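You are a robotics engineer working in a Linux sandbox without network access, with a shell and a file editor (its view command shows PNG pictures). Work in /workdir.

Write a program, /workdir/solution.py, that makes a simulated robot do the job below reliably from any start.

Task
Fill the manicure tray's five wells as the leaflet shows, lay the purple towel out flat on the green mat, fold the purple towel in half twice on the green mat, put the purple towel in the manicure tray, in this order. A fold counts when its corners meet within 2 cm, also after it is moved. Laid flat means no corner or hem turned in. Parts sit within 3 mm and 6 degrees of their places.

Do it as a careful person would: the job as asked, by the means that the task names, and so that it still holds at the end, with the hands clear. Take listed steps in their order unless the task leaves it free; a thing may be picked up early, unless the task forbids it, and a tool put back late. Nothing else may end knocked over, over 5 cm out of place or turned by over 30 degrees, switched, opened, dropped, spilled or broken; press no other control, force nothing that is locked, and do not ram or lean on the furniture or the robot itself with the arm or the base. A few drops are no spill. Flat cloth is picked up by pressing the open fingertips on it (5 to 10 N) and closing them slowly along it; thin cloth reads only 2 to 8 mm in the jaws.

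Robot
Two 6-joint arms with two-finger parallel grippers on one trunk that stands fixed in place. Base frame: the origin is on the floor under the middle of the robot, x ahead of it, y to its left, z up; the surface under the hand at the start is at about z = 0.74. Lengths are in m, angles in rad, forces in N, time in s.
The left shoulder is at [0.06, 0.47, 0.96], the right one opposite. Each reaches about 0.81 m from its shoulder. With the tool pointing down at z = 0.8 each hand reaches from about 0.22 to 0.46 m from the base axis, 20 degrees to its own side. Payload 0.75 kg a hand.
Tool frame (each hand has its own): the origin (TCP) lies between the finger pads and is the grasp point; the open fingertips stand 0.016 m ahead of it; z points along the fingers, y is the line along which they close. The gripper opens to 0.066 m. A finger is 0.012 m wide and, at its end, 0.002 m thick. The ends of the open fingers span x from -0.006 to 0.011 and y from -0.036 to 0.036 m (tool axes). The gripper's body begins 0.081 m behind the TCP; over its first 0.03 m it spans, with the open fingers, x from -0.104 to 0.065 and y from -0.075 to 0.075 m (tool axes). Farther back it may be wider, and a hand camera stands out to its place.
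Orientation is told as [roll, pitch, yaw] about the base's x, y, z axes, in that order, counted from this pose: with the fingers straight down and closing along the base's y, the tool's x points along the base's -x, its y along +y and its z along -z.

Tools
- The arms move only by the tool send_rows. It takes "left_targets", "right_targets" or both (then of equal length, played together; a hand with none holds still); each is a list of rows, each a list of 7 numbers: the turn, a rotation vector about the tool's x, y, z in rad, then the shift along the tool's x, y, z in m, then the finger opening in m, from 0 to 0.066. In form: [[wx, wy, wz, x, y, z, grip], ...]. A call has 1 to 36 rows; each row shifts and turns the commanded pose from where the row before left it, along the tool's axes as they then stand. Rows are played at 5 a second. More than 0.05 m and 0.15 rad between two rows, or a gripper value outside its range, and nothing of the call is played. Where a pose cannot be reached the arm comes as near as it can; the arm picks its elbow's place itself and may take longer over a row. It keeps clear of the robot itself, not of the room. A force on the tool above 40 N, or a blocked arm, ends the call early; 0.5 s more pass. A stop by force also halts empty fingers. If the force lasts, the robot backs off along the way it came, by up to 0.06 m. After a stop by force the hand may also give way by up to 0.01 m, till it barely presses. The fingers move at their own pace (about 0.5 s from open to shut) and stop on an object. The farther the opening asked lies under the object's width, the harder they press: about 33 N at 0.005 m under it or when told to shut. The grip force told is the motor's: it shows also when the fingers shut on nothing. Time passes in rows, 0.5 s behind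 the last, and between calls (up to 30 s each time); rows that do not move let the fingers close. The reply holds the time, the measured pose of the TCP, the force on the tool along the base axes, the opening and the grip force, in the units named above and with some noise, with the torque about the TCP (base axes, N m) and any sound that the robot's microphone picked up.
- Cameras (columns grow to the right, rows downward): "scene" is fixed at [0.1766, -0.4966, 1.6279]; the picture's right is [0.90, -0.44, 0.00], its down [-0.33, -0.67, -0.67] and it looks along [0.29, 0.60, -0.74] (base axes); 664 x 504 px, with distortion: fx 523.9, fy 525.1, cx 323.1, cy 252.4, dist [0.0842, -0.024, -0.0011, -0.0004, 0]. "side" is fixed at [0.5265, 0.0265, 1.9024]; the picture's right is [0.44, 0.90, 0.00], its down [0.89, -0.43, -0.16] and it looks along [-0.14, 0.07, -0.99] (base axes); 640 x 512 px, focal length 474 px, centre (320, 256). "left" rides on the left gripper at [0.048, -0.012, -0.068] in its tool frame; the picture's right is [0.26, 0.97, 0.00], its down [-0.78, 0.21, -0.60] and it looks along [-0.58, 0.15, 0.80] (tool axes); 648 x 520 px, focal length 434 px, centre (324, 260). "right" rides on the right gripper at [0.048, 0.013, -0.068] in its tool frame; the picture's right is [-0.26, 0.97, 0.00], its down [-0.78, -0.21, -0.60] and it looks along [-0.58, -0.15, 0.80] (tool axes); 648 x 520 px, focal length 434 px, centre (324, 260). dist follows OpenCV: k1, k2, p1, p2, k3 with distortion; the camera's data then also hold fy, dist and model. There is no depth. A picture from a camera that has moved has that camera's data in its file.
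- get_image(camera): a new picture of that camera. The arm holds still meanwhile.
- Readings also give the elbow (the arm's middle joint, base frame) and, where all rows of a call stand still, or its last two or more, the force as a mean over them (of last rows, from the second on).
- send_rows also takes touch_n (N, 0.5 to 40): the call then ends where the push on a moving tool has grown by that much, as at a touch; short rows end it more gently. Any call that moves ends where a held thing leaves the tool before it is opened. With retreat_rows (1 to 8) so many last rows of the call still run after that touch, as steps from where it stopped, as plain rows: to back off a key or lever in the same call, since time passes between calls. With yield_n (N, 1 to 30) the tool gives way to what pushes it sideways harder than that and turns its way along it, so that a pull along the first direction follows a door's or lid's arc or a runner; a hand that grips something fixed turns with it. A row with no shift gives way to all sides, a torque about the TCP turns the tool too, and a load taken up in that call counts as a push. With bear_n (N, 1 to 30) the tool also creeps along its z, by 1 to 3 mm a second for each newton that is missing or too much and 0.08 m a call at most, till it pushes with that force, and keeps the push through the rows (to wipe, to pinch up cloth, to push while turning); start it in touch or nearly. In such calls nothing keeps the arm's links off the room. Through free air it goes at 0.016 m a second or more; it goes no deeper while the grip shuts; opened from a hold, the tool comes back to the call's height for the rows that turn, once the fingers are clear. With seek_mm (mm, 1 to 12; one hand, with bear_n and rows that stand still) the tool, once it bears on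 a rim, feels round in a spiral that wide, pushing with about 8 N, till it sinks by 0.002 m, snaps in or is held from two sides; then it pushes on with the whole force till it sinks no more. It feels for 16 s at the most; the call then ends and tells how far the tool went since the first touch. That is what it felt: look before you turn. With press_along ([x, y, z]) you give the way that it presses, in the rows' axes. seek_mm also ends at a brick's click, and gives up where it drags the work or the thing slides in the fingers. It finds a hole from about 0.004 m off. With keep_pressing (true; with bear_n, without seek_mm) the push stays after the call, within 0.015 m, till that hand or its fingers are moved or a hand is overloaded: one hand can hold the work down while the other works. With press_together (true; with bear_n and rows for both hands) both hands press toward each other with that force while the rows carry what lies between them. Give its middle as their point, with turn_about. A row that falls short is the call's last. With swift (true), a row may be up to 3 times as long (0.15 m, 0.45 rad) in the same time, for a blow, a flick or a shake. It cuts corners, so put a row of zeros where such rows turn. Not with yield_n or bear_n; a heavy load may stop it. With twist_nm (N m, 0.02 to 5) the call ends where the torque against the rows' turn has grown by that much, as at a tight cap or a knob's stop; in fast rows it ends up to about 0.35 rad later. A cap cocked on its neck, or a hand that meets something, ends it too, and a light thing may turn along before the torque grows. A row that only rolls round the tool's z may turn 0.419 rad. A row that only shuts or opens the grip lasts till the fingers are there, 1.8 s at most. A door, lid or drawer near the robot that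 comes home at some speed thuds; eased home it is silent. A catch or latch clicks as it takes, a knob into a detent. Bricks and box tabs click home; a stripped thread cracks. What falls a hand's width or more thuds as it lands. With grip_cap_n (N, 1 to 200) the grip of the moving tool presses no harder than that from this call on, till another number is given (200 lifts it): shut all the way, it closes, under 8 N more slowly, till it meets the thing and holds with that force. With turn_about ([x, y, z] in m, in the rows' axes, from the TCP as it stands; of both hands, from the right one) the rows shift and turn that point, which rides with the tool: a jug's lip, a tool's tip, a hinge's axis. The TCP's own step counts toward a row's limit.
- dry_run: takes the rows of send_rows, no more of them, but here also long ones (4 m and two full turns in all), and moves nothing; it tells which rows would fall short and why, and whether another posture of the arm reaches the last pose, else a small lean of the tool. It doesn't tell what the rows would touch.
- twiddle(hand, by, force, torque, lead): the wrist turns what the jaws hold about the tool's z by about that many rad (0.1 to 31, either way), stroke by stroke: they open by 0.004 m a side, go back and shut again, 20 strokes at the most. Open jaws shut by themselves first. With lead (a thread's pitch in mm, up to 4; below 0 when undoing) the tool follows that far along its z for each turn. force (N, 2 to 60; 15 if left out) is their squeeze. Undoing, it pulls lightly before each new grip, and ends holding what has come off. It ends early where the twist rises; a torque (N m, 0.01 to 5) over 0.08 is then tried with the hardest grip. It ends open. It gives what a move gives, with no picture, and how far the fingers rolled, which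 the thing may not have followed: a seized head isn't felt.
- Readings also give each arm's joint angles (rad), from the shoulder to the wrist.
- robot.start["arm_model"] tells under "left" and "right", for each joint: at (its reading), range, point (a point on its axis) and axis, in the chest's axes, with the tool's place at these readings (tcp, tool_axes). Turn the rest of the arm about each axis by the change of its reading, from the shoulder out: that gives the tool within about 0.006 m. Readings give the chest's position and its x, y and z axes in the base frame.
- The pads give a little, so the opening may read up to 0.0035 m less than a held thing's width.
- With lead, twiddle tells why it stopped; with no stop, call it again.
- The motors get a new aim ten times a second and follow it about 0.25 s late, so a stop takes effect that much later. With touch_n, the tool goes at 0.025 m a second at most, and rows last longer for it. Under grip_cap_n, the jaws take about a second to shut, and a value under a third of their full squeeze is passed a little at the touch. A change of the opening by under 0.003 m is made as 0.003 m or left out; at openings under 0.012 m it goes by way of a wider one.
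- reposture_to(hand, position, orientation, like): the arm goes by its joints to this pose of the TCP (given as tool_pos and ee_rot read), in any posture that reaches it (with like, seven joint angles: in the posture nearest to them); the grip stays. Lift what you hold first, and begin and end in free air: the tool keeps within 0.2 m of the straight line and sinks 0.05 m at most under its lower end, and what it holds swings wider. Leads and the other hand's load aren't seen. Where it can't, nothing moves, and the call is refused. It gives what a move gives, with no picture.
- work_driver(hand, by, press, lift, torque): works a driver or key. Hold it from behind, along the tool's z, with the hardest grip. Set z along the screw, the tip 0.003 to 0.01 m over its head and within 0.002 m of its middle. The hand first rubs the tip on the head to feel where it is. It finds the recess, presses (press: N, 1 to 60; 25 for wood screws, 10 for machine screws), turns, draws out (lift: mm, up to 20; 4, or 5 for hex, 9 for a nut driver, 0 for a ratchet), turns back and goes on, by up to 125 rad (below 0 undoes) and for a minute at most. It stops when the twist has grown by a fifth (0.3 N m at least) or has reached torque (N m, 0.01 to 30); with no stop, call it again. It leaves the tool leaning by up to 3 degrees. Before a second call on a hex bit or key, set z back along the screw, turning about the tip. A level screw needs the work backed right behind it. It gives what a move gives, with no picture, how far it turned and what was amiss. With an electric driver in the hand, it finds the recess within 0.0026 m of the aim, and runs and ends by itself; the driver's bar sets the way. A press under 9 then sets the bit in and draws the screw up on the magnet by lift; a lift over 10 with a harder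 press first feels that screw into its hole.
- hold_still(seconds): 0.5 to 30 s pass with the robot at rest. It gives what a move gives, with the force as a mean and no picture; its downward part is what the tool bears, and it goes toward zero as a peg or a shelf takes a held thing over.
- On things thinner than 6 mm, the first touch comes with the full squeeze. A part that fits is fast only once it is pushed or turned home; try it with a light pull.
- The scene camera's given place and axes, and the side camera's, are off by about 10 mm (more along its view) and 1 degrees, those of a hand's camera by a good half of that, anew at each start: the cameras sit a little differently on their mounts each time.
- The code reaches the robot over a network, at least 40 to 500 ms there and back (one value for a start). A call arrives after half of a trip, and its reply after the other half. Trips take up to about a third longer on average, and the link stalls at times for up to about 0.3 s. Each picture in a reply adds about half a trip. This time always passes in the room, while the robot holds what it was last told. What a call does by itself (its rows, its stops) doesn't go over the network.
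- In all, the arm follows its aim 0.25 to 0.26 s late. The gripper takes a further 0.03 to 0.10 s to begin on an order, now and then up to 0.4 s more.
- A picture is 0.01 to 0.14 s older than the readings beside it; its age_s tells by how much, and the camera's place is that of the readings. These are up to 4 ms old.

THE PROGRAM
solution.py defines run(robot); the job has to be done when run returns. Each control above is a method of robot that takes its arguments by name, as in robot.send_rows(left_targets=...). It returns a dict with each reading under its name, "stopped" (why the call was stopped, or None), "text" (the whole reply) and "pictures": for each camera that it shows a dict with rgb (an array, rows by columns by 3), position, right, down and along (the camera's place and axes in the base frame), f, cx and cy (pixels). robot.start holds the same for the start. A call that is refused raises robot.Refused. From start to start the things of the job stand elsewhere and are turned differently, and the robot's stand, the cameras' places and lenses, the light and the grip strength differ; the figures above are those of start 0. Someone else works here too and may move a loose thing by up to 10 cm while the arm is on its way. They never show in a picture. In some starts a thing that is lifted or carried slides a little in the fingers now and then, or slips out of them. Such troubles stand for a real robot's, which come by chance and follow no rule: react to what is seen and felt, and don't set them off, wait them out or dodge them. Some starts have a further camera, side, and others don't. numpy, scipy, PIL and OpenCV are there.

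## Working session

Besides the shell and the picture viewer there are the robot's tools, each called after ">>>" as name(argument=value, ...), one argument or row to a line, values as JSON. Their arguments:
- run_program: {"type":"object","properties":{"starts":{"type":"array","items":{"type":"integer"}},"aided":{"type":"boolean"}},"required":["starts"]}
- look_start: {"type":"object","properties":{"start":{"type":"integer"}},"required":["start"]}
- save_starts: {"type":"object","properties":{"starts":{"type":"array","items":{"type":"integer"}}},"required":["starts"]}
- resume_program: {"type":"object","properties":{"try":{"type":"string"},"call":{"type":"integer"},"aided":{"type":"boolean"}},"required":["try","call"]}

Start 0 reads:
t: 0.0
left_tool_pos: [0.333, 0.2531, 1.0736]
left_ee_rot: [0.011, 0.012, -0.003]
left_contact_force: [-0.2, -0.3, 0.5]
left_torque: [-0.02, 0.0, 0.02]
left_width: 0.0659
left_finger_force: 0.1
left_joint angles: [0.672, -0.024, 0.0, 1.557, 0.0, 1.625, 0.667]
left_elbow: [0.1009, 0.438, 1.2611]
right_tool_pos: [0.3525, -0.0122, 0.9744]
right_ee_rot: [-0.015, 0.009, 0.005]
right_contact_force: [0.3, 1.0, 0.6]
right_torque: [-0.07, 0.04, 0.0]
right_width: 0.0659
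right_finger_force: 0.0
right_joint angles: [1.002, 0.756, 0.0, 0.693, 0.0, 1.71, 0.997]
right_elbow: [0.194, -0.2599, 1.1379]
chest position: [0.0001, -0.0, 0.9599]
chest axes: [[1.0, 0.0, 0.0], [0.0, 1.0, 0.0], [0.0, 0.0, 1.0]]
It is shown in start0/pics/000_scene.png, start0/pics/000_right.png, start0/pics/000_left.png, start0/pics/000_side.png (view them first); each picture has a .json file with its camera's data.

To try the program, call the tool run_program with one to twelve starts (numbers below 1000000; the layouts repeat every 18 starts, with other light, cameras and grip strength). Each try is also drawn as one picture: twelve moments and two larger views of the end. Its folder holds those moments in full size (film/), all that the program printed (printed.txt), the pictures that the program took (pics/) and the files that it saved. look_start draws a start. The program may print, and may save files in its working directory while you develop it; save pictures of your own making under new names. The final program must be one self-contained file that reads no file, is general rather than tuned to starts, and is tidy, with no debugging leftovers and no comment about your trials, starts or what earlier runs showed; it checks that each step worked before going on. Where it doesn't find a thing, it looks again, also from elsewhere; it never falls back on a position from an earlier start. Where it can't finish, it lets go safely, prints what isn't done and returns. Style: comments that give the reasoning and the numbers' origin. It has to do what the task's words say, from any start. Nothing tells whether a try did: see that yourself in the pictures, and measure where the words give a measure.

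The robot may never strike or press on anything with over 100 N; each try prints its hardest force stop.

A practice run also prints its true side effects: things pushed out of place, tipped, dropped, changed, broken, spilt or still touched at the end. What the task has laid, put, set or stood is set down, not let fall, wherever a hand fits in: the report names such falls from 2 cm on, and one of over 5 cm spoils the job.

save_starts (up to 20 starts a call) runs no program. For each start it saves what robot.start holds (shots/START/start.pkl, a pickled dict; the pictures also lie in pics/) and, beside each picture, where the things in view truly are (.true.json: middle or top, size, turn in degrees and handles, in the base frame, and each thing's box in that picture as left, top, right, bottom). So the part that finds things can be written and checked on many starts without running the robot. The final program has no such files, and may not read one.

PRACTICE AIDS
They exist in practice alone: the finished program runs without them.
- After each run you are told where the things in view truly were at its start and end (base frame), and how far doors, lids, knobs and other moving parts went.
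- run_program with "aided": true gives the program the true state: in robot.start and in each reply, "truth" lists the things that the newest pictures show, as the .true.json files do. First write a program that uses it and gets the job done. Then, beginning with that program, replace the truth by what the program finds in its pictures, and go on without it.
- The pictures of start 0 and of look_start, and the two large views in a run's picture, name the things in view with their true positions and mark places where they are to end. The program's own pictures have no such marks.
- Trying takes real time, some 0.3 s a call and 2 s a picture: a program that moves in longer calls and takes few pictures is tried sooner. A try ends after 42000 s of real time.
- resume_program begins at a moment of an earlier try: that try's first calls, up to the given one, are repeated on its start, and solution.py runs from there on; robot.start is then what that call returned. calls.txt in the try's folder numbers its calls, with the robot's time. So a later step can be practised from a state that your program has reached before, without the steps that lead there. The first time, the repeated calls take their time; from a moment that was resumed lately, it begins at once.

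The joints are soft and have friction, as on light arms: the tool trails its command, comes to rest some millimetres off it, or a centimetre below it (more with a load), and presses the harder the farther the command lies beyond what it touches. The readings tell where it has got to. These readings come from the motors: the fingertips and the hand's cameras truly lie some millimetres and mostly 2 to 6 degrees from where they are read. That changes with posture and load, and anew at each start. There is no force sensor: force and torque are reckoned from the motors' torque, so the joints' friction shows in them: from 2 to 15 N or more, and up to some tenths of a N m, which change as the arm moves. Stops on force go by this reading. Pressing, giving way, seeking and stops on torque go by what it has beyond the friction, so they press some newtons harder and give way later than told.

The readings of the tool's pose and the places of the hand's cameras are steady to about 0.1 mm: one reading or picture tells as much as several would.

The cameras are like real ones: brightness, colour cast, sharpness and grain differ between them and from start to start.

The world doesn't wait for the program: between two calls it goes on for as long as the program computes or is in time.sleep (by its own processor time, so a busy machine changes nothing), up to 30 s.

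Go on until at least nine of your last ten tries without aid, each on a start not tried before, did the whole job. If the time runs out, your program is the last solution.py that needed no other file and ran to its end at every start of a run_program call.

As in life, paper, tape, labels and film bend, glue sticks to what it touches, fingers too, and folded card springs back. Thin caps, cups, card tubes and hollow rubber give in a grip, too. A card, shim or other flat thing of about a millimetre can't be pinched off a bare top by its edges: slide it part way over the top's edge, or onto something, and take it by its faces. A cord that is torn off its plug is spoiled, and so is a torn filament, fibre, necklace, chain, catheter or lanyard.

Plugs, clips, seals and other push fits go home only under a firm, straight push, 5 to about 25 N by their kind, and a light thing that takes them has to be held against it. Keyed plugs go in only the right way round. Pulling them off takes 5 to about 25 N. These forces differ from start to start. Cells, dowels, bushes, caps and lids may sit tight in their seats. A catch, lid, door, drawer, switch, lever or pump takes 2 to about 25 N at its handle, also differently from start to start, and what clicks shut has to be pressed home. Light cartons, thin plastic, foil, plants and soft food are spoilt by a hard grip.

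```bash
cd /workdir; ls -laR . | head -50; for f in start0/pics/*.json; do echo $f; cat $f; echo; done; nproc; free -g; python3 -V
```

```text
.:
total 16
drwxr-xr-x  4 agent agent 4096 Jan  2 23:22 .
drwxr-xr-x 22 root  root  4096 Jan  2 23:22 ..
drwxr-xr-x  2 agent agent 4096 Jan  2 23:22 pics
drwxr-xr-x  3 agent agent 4096 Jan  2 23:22 start0

./pics:
total 8
drwxr-xr-x 2 agent agent 4096 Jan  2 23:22 .
drwxr-xr-x 4 agent agent 4096 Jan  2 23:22 ..

./start0:
total 12
drwxr-xr-x 3 agent agent 4096 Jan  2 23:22 .
drwxr-xr-x 4 agent agent 4096 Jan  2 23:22 ..
drwxr-xr-x 2 agent agent 4096 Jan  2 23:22 pics

./start0/pics:
total 1868
drwxr-xr-x 2 agent agent   4096 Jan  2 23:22 .
drwxr-xr-x 3 agent agent   4096 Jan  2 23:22 ..
-rw-r--r-- 1 agent agent    197 Jan  1  1970 000_left.json
-rw-r--r-- 1 agent agent 357465 Jan  1  1970 000_left.png
-rw-r--r-- 1 agent agent    198 Jan  1  1970 000_right.json
-rw-r--r-- 1 agent agent 474697 Jan  1  1970 000_right.png
-rw-r--r-- 1 agent agent    277 Jan  1  1970 000_scene.json
-rw-r--r-- 1 agent agent 545997 Jan  1  1970 000_scene.png
-rw-r--r-- 1 agent agent    197 Jan  1  1970 000_side.json
-rw-r--r-- 1 agent agent 500492 Jan  1  1970 000_side.png
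start0/pics/000_left.json
{"position": [0.2856, 0.2391, 1.1426], "right": [-0.2525, 0.9675, 0.012], "down": [0.7835, 0.1972, 0.5892], "along": [0.5677, 0.1581, -0.8078], "f": 433.7, "cx": 324.0, "cy": 260.0, "age_s": 0.021}
start0/pics/000_right.json
{"position": [0.3048, 0.0012, 1.0421], "right": [0.2511, 0.9678, -0.018], "down": [0.7824, -0.192, 0.5924], "along": [0.5699, -0.1628, -0.8054], "f": 433.7, "cx": 324.0, "cy": 260.0, "age_s": 0.022}
start0/pics/000_scene.json
{"position": [0.1766, -0.4966, 1.6279], "right": [0.8977, -0.4405, 0.0], "down": [-0.3272, -0.6668, -0.6695], "along": [0.2949, 0.601, -0.7428], "f": 523.9, "cx": 323.1, "cy": 252.4, "fy": 525.1, "dist": [0.0842, -0.024, -0.0011, -0.0004, 0], "model": "radial", "age_s": 0.083}
start0/pics/000_side.json
{"position": [0.5265, 0.0265, 1.9024], "right": [0.4392, 0.8984, 0.0], "down": [0.8871, -0.4337, -0.1577], "along": [-0.1417, 0.0693, -0.9875], "f": 473.6, "cx": 320.0, "cy": 256.0, "age_s": 0.078}
2
               total        used        free      shared  buff/cache   available
Mem:               3           0           3           0           0           3
Swap:              0           0           0
Python 3.13.15
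```

View /workdir/start0/pics/000_scene.png

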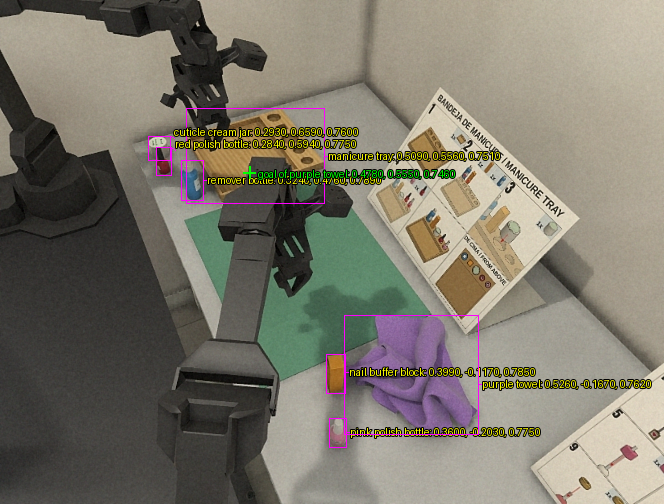

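View /workdir/start0/pics/000_side.png

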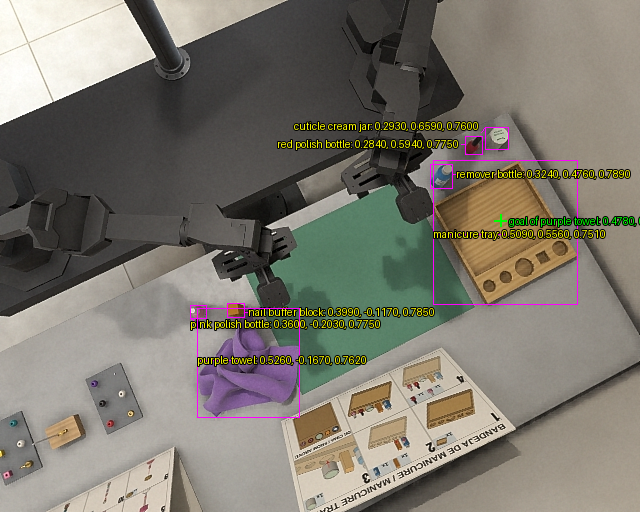

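View /workdir/start0/pics/000_right.png

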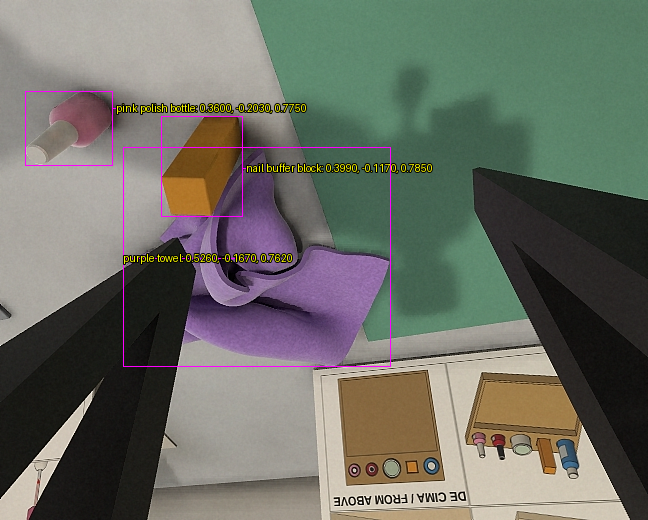

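View /workdir/start0/pics/000_left.png

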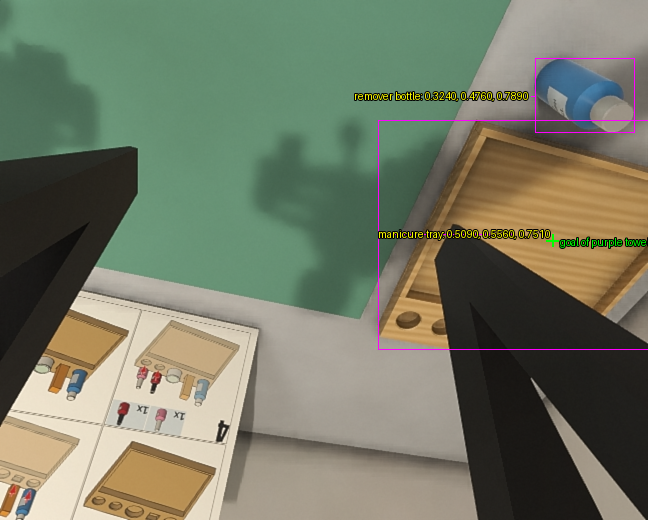

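>>> save_starts(
  starts=[0,1,2,3,4,5,6,7,8,9,10,11,12,13,14,15,16,17,18,19],
)

```text
shots/0: start.pkl, pics/000_scene.true.json, pics/000_right.true.json, pics/000_left.true.json, pics/000_side.true.json
shots/1: start.pkl, pics/000_scene.true.json, pics/000_right.true.json, pics/000_left.true.json, pics/000_side.true.json
shots/2: start.pkl, pics/000_scene.true.json, pics/000_right.true.json, pics/000_left.true.json, pics/000_side.true.json
shots/3: start.pkl, pics/000_scene.true.json, pics/000_right.true.json, pics/000_left.true.json, pics/000_side.true.json
shots/4: start.pkl, pics/000_scene.true.json, pics/000_right.true.json, pics/000_left.true.json, pics/000_side.true.json
shots/5: start.pkl, pics/000_scene.true.json, pics/000_right.true.json, pics/000_left.true.json, pics/000_side.true.json
shots/6: start.pkl, pics/000_scene.true.json, pics/000_right.true.json, pics/000_left.true.json, pics/000_side.true.json
shots/7: start.pkl, pics/000_scene.true.json, pics/000_right.true.json, pics/000_left.true.json, pics/000_side.true.json
shots/8: start.pkl, pics/000_scene.true.json, pics/000_right.true.json, pics/000_left.true.json, pics/000_side.true.json
shots/9: start.pkl, pics/000_scene.true.json, pics/000_right.true.json, pics/000_left.true.json, pics/000_side.true.json
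shots/10: start.pkl, pics/000_scene.true.json, pics/000_right.true.json, pics/000_left.true.json, pics/000_side.true.json
shots/11: start.pkl, pics/000_scene.true.json, pics/000_right.true.json, pics/000_left.true.json, pics/000_side.true.json
shots/12: start.pkl, pics/000_scene.true.json, pics/000_right.true.json, pics/000_left.true.json, pics/000_side.true.json
shots/13: start.pkl, pics/000_scene.true.json, pics/000_right.true.json, pics/000_left.true.json, pics/000_side.true.json
shots/14: start.pkl, pics/000_scene.true.json, pics/000_right.true.json, pics/000_left.true.json, pics/000_side.true.json
shots/15: start.pkl, pics/000_scene.true.json, pics/000_right.true.json, pics/000_left.true.json, pics/000_side.true.json
shots/16: start.pkl, pics/000_scene.true.json, pics/000_right.true.json, pics/000_left.true.json, pics/000_side.true.json
shots/17: start.pkl, pics/000_scene.true.json, pics/000_right.true.json, pics/000_left.true.json, pics/000_side.true.json
shots/18: start.pkl, pics/000_scene.true.json, pics/000_right.true.json, pics/000_left.true.json, pics/000_side.true.json
shots/19: start.pkl, pics/000_scene.true.json, pics/000_right.true.json, pics/000_left.true.json, pics/000_side.true.json
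```

```bash
cd /workdir; ls shots/0/pics shots/1/pics; cat shots/0/pics/000_scene.true.json; echo; cat shots/0/pics/000_side.true.json; python3 -c "
import pickle,numpy as np
s=pickle.load(open('shots/0/start.pkl','rb'))
for k,v in s.items():
    if k=='pictures':
        for c,p in v.items(): print(c,{a:(b if a!='rgb' else b.shape) for a,b in p.items()})
    else: print(k,repr(v))
"; pip list 2>/dev/null
```

```text
shots/0/pics:
000_left.json
000_left.png
000_left.true.json
000_right.json
000_right.png
000_right.true.json
000_scene.json
000_scene.png
000_scene.true.json
000_side.json
000_side.png
000_side.true.json

shots/1/pics:
000_left.json
000_left.png
000_left.true.json
000_right.json
000_right.png
000_right.true.json
000_scene.json
000_scene.png
000_scene.true.json
000_side.json
000_side.png
000_side.true.json
{"time_s": 0.0, "things": [{"name": "manicure tray", "centre": [0.509, 0.556, 0.751], "size": [0.276, 0.256, 0.022], "yaw": 1.0, "tilt": 0, "foot_top_z": [0.74, 0.762], "box": [186, 108, 324, 203]}, {"name": "red polish bottle", "centre": [0.284, 0.594, 0.775], "size": [0.029, 0.029, 0.07], "yaw": -90.0, "tilt": 0, "foot_top_z": [0.74, 0.81], "box": [156, 147, 171, 175]}, {"name": "remover bottle", "centre": [0.324, 0.476, 0.789], "size": [0.036, 0.036, 0.099], "yaw": 83.0, "tilt": 0, "foot_top_z": [0.74, 0.839], "box": [181, 160, 203, 200]}, {"name": "cuticle cream jar", "centre": [0.293, 0.659, 0.76], "size": [0.045, 0.045, 0.04], "yaw": -99.0, "tilt": 0, "foot_top_z": [0.74, 0.78], "box": [148, 136, 170, 160]}, {"name": "pink polish bottle", "centre": [0.36, -0.203, 0.775], "size": [0.029, 0.029, 0.07], "yaw": -47.0, "tilt": 0, "foot_top_z": [0.74, 0.81], "box": [329, 418, 346, 447]}, {"name": "nail buffer block", "centre": [0.399, -0.117, 0.785], "size":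 [0.025, 0.025, 0.09], "yaw": -106.0, "tilt": 0, "foot_top_z": [0.74, 0.83], "box": [326, 354, 345, 393]}, {"name": "purple towel", "centre": [0.526, -0.167, 0.762], "corners": [[0.409, -0.086, 0.764], [0.522, -0.273, 0.749], [0.602, -0.267, 0.743], [0.54, -0.022, 0.747]], "top_z": 0.808, "own_corners": [[0.409, -0.086, 0.764], [0.471, -0.21, 0.743], [0.602, -0.267, 0.743], [0.54, -0.022, 0.747]], "lies_open": 0.29, "box": [344, 315, 478, 434]}, {"name": "green mat", "top": [0.461, 0.17, 0.743], "size": [0.464, 0.364], "yaw": 90.0}, {"name": "manicure tray", "top": [0.478, 0.555, 0.746], "size": [0.24, 0.198], "yaw": 91.0}]}
{"time_s": 0.0, "things": [{"name": "manicure tray", "centre": [0.509, 0.556, 0.751], "size": [0.276, 0.256, 0.022], "yaw": 1.0, "tilt": 0, "foot_top_z": [0.74, 0.762], "box": [433, 160, 577, 304]}, {"name": "red polish bottle", "centre": [0.284, 0.594, 0.775], "size": [0.029, 0.029, 0.07], "yaw": -90.0, "tilt": 0, "foot_top_z": [0.74, 0.81], "box": [465, 136, 482, 154]}, {"name": "remover bottle", "centre": [0.324, 0.476, 0.789], "size": [0.036, 0.036, 0.099], "yaw": 83.0, "tilt": 0, "foot_top_z": [0.74, 0.839], "box": [430, 164, 452, 188]}, {"name": "cuticle cream jar", "centre": [0.293, 0.659, 0.76], "size": [0.045, 0.045, 0.04], "yaw": -99.0, "tilt": 0, "foot_top_z": [0.74, 0.78], "box": [485, 127, 508, 149]}, {"name": "pink polish bottle", "centre": [0.36, -0.203, 0.775], "size": [0.029, 0.029, 0.07], "yaw": -47.0, "tilt": 0, "foot_top_z": [0.74, 0.81], "box": [190, 305, 206, 318]}, {"name": "nail buffer block", "centre": [0.399, -0.117, 0.785], "size": [0.025, 0.025, 0.09], "yaw": -106.0, "tilt": 0, "foot_top_z": [0.74, 0.83], "box": [227, 303, 244, 317]}, {"name": "purple towel", "centre": [0.526, -0.167, 0.762], "corners": [[0.409, -0.086, 0.764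], [0.522, -0.273, 0.749], [0.602, -0.267, 0.743], [0.54, -0.022, 0.747]], "top_z": 0.808, "own_corners": [[0.409, -0.086, 0.764], [0.471, -0.21, 0.743], [0.602, -0.267, 0.743], [0.54, -0.022, 0.747]], "lies_open": 0.29, "box": [197, 308, 299, 417]}, {"name": "green mat", "top": [0.461, 0.17, 0.743], "size": [0.464, 0.364], "yaw": 90.0}, {"name": "manicure tray", "top": [0.478, 0.555, 0.746], "size": [0.24, 0.198], "yaw": 91.0}]}stopped None
text 't: 0.0\nleft_tool_pos: [0.333, 0.2531, 1.0736]\nleft_ee_rot: [0.011, 0.012, -0.003]\nleft_contact_force: [-0.2, -0.3, 0.5]\nleft_torque: [-0.02, 0.0, 0.02]\nleft_width: 0.0659\nleft_finger_force: 0.1\nleft_joint angles: [0.672, -0.024, 0.0, 1.557, 0.0, 1.625, 0.667]\nleft_elbow: [0.1009, 0.438, 1.2611]\nright_tool_pos: [0.3525, -0.0122, 0.9744]\nright_ee_rot: [-0.015, 0.009, 0.005]\nright_contact_force: [0.3, 1.0, 0.6]\nright_torque: [-0.07, 0.04, 0.0]\nright_width: 0.0659\nright_finger_force: 0.0\nright_joint angles: [1.002, 0.756, 0.0, 0.693, 0.0, 1.71, 0.997]\nright_elbow: [0.194, -0.2599, 1.1379]\nchest position: [0.0001, -0.0, 0.9599]\nchest axes: [[1.0, 0.0, 0.0], [0.0, 1.0, 0.0], [0.0, 0.0, 1.0]]'
t 0.0
left_tool_pos [0.333, 0.2531, 1.0736]
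left_ee_rot [0.011, 0.012, -0.003]
left_contact_force [-0.2, -0.3, 0.5]
left_torque [-0.02, 0.0, 0.02]
left_width 0.0659
left_finger_force 0.1
left_joint angles [0.672, -0.024, 0.0, 1.557, 0.0, 1.625, 0.667]
left_elbow [0.1009, 0.438, 1.2611]
right_tool_pos [0.3525, -0.0122, 0.9744]
right_ee_rot [-0.015, 0.009, 0.005]
right_contact_force [0.3, 1.0, 0.6]
right_torque [-0.07, 0.04, 0.0]
right_width 0.0659
right_finger_force 0.0
right_joint angles [1.002, 0.756, 0.0, 0.693, 0.0, 1.71, 0.997]
right_elbow [0.194, -0.2599, 1.1379]
chest position [0.0001, -0.0, 0.9599]
chest axes [[1.0, 0.0, 0.0], [0.0, 1.0, 0.0], [0.0, 0.0, 1.0]]
scene {'position': array([ 0.1766, -0.4966,  1.6279]), 'right': array([ 0.8977, -0.4405,  0.    ]), 'down': array([-0.3272, -0.6668, -0.6695]), 'along': array([ 0.2949,  0.601 , -0.7428]), 'f': 523.9, 'cx': 323.1, 'cy': 252.4, 'fy': 525.1, 'dist': array([ 0.0842, -0.024 , -0.0011, -0.0004,  0.    ]), 'model': 'radial', 'age_s': 0.083, 'rgb': (504, 664, 3)}
right {'position': array([0.3048, 0.0012, 1.0421]), 'right': array([ 0.2511,  0.9678, -0.018 ]), 'down': array([ 0.7824, -0.192 ,  0.5924]), 'along': array([ 0.5699, -0.1628, -0.8054]), 'f': 433.7, 'cx': 324.0, 'cy': 260.0, 'age_s': 0.022, 'rgb': (520, 648, 3)}
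left {'position': array([0.2856, 0.2391, 1.1426]), 'right': array([-0.2525,  0.9675,  0.012 ]), 'down': array([0.7835, 0.1972, 0.5892]), 'along': array([ 0.5677,  0.1581, -0.8078]), 'f': 433.7, 'cx': 324.0, 'cy': 260.0, 'age_s': 0.021, 'rgb': (520, 648, 3)}
side {'position': array([0.5265, 0.0265, 1.9024]), 'right': array([0.4392, 0.8984, 0.    ]), 'down': array([ 0.8871, -0.4337, -0.1577]), 'along': array([-0.1417,  0.0693, -0.9875]), 'f': 473.6, 'cx': 320.0, 'cy': 256.0, 'age_s': 0.078, 'rgb': (512, 640, 3)}
arm_model {'left': {'at': [0.67178, -0.02443, 0.0, 1.55614, -0.00017, 1.62577, 0.66724], 'range': [[-3.05433, 3.05433], [-1.81514, 1.22173], [0.0, 0.0], [0.03491, 3.10669], [-3.05433, 3.05433], [-1.8326, 2.19911], [-3.05433, 3.05433]], 'point': [[0.06, 0.47, -0.048], [0.06, 0.47, 0.0], [0.06, 0.47, 0.0], [0.1008, 0.4375, 0.3014], [0.2573, 0.3132, 0.3092], [0.3355, 0.251, 0.3131], [0.3342, 0.252, 0.2084]], 'axis': [[0.0, 0.0, -1.0], [0.6223, 0.7827, 0.0], [0.0, 0.0, 0.0], [0.6223, 0.7827, 0.0], [-0.7821, 0.6219, -0.0391], [0.6223, 0.7827, 0.0001], [0.0123, -0.0099, 0.9999]], 'slides': [False, False, False, False, False, False, False], 'tcp': [0.3331, 0.2529, 0.1134], 'tool_axes': [[-0.9999, 0.0036, 0.0115], [0.0037, 0.9999, 0.0099], [-0.0115, 0.0099, -0.9999]]}, 'right': {'at': [1.00234, 0.7552, 0.0, 0.69359, 0.00035, 1.7106, 0.99693], 'range': [[-3.05433, 3.05433], [-1.81514, 1.22173], [0.0, 0.0], [0.03491, 3.10669], [-3.05433, 3.05433], [-1.8326, 2.19911], [-3.05433, 3.05433]], 'point': [[0.06, -0.47, -0.0481], [0.06, -0.47, 0.0], [0.06, -0.47, 0.0], [0.194, -0.2601, 0.1776], [0.3009, -0.0928, 0.2019], [0.3543, -0.0092, 0.2141], [0.3533, -0.0108, 0.1093]], 'axis': [[0.0, 0.0, 1.0], [-0.8428, 0.5383, 0.0], [0.0, 0.0, 0.0], [-0.8428, 0.5383, 0.0], [0.5343, 0.8365, 0.1216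], [-0.8428, 0.5382, 0.0004], [-0.01, -0.015, -0.9998]], 'slides': [False, False, False, False, False, False, False], 'tcp': [0.3524, -0.0122, 0.0144], 'tool_axes': [[-0.9999, -0.0046, 0.0093], [-0.0047, 0.9999, -0.0149], [-0.0092, -0.015, -0.9998]]}}
```

```bash
cd /workdir; mkdir -p v; cat > mont.py <<'E'
import cv2,numpy as np,sys
def mont(ims,cols,out,scale=1.0,labels=None):
    h=max(i.shape[0] for i in ims);w=max(i.shape[1] for i in ims)
    rows=(len(ims)+cols-1)//cols
    M=np.zeros((rows*h,cols*w,3),np.uint8)
    for k,i in enumerate(ims):
        i=i.copy()
        if i.ndim==2:i=cv2.cvtColor(i,cv2.COLOR_GRAY2BGR)
        if labels: cv2.putText(i,str(labels[k]),(5,20),0,0.6,(0,255,255),2)
        M[k//cols*h:k//cols*h+i.shape[0],k%cols*w:k%cols*w+i.shape[1]]=i
    if scale!=1:M=cv2.resize(M,None,fx=scale,fy=scale,interpolation=cv2.INTER_AREA)
    cv2.imwrite(out,M)
if __name__=='__main__':
    out,cols,scale=sys.argv[1],int(sys.argv[2]),float(sys.argv[3])
    fs=sys.argv[4:]
    mont([cv2.imread(f) for f in fs],cols,out,scale,['/'.join(f.replace('pics/','').split('/')[-2:])[:-4] for f in fs])
E
python3 mont.py v/a.png 3 0.9 shots/{1,2,3,4,5,6,7,8,9}/pics/000_scene.png; python3 mont.py v/b.png 3 0.9 shots/{10,11,12,13,14,15,16,17,18}/pics/000_scene.png; ls shots/*/pics/000_side.png
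```

```text
shots/0/pics/000_side.png
shots/1/pics/000_side.png
shots/10/pics/000_side.png
shots/11/pics/000_side.png
shots/12/pics/000_side.png
shots/13/pics/000_side.png
shots/14/pics/000_side.png
shots/15/pics/000_side.png
shots/16/pics/000_side.png
shots/17/pics/000_side.png
shots/18/pics/000_side.png
shots/19/pics/000_side.png
shots/2/pics/000_side.png
shots/3/pics/000_side.png
shots/4/pics/000_side.png
shots/5/pics/000_side.png
shots/6/pics/000_side.png
shots/7/pics/000_side.png
shots/8/pics/000_side.png
shots/9/pics/000_side.png
```

View /workdir/v/a.png

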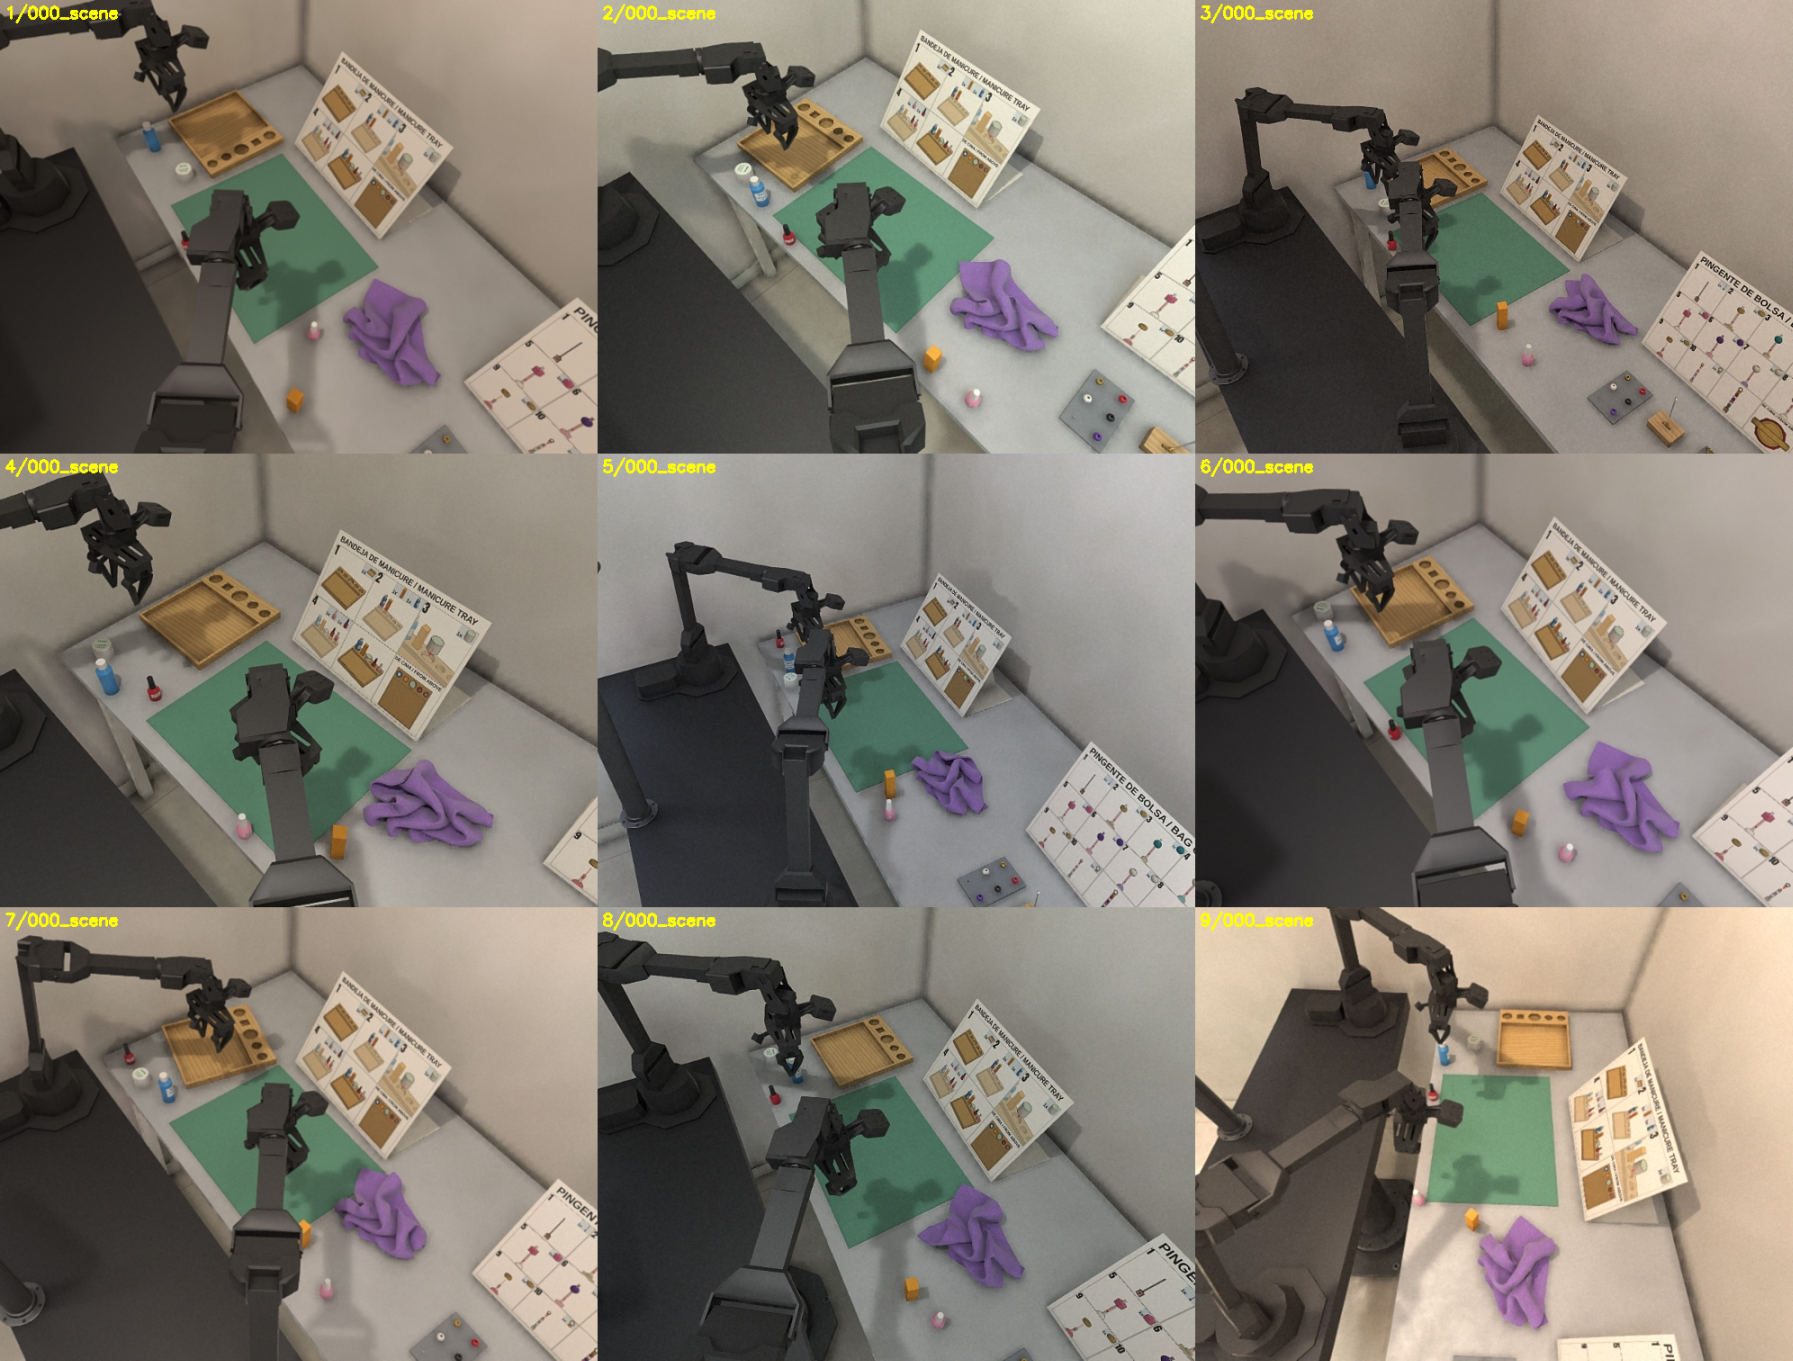

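View /workdir/v/b.png

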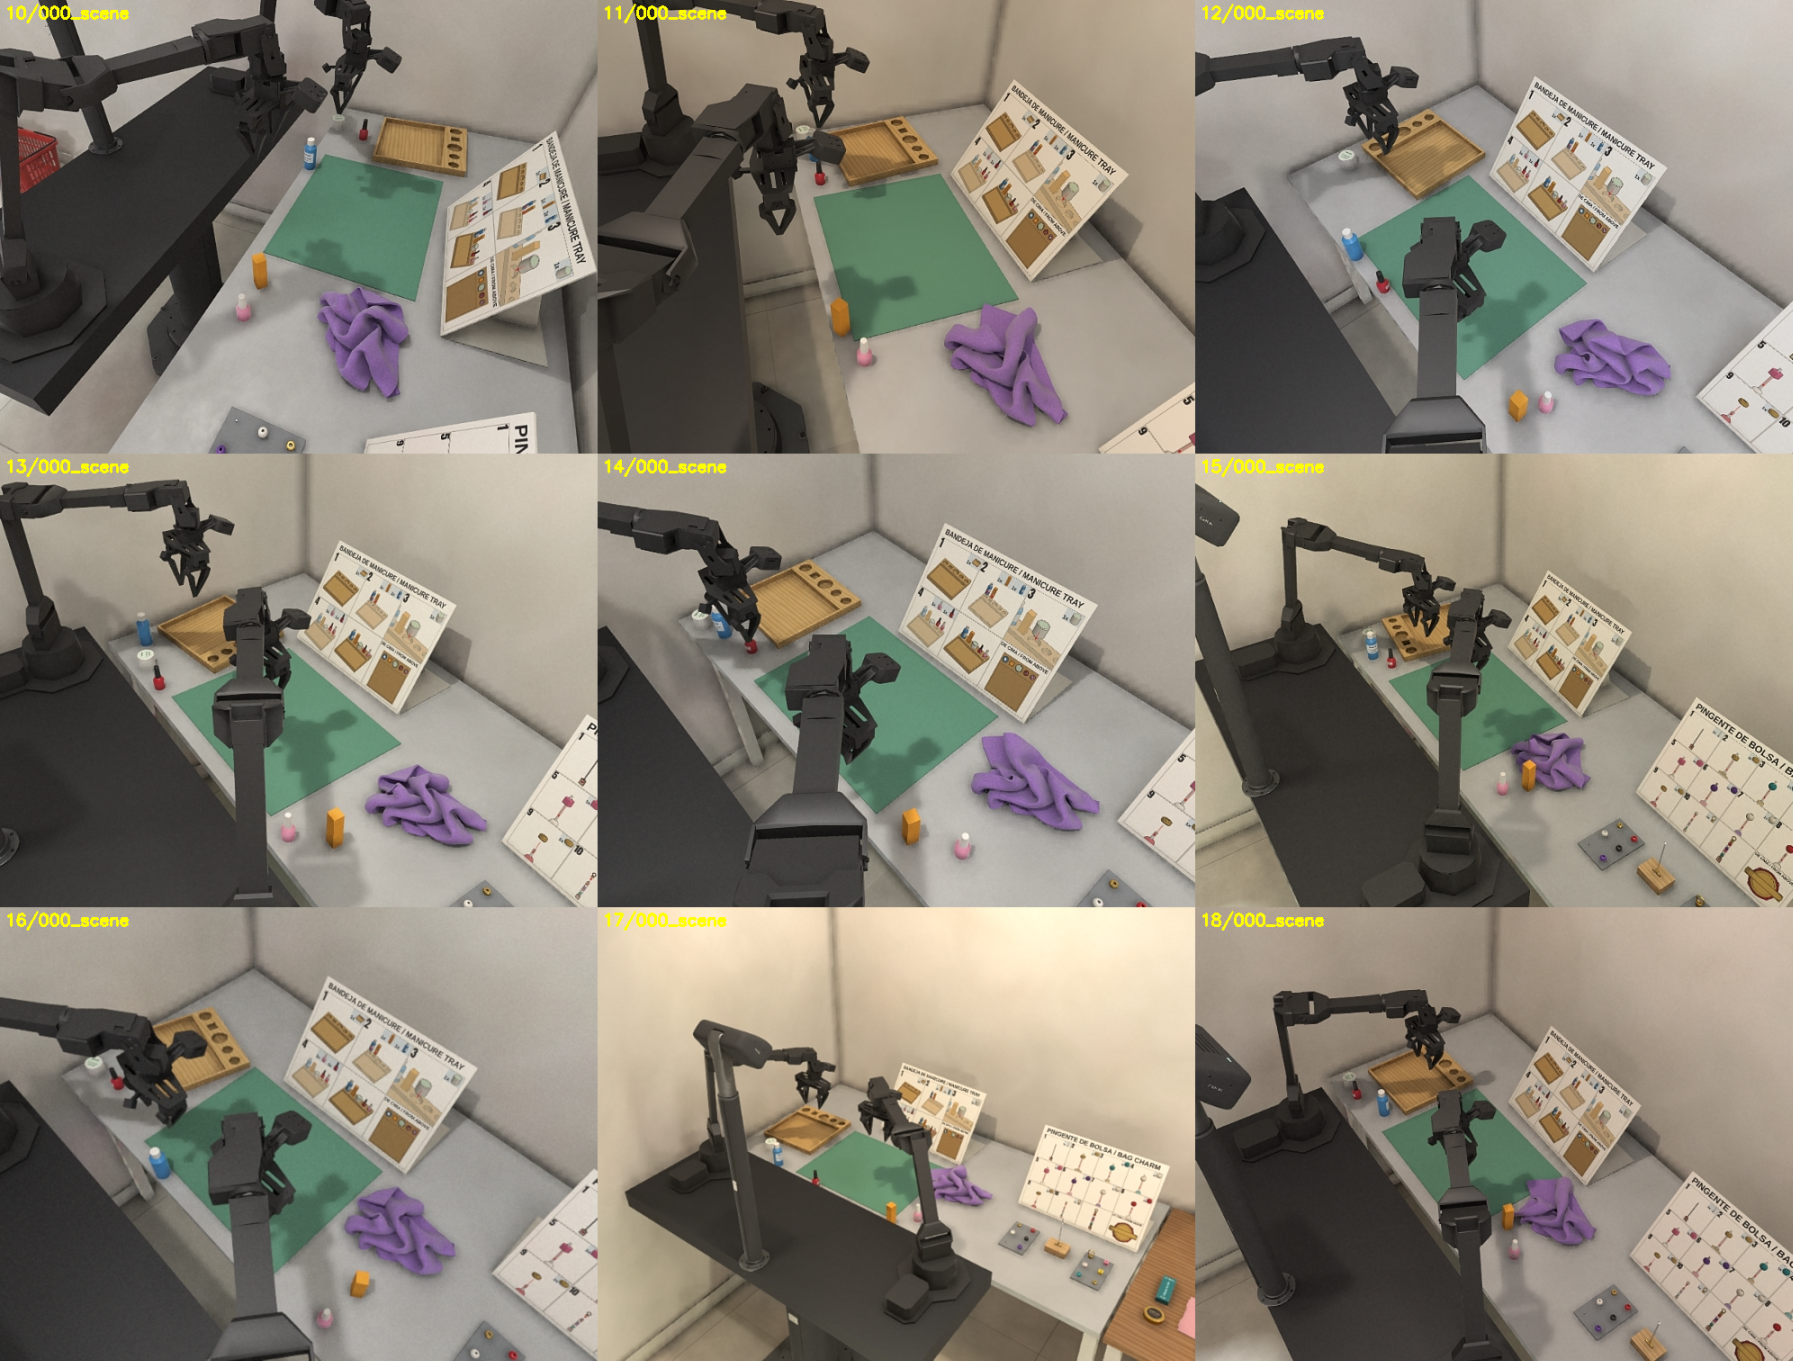

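```bash
cd /workdir; python3 mont.py v/a.png 3 0.9 shots/{1,2,3,4,6,7,9,13,15}/pics/000_side.png; python3 mont.py v/b.png 3 1 shots/{1,2,12}/pics/000_left.png shots/{1,2,12}/pics/000_right.png; python3 -c "
import cv2
i=cv2.imread('shots/11/pics/000_scene.png')[70:330,370:610]
j=cv2.imread('shots/14/pics/000_scene.png')[60:320,320:560]
cv2.imwrite('v/c.png',cv2.resize(cv2.hconcat([i,j]),None,fx=3.5,fy=3.5,interpolation=cv2.INTER_CUBIC))"
```

```text
(no output)
```

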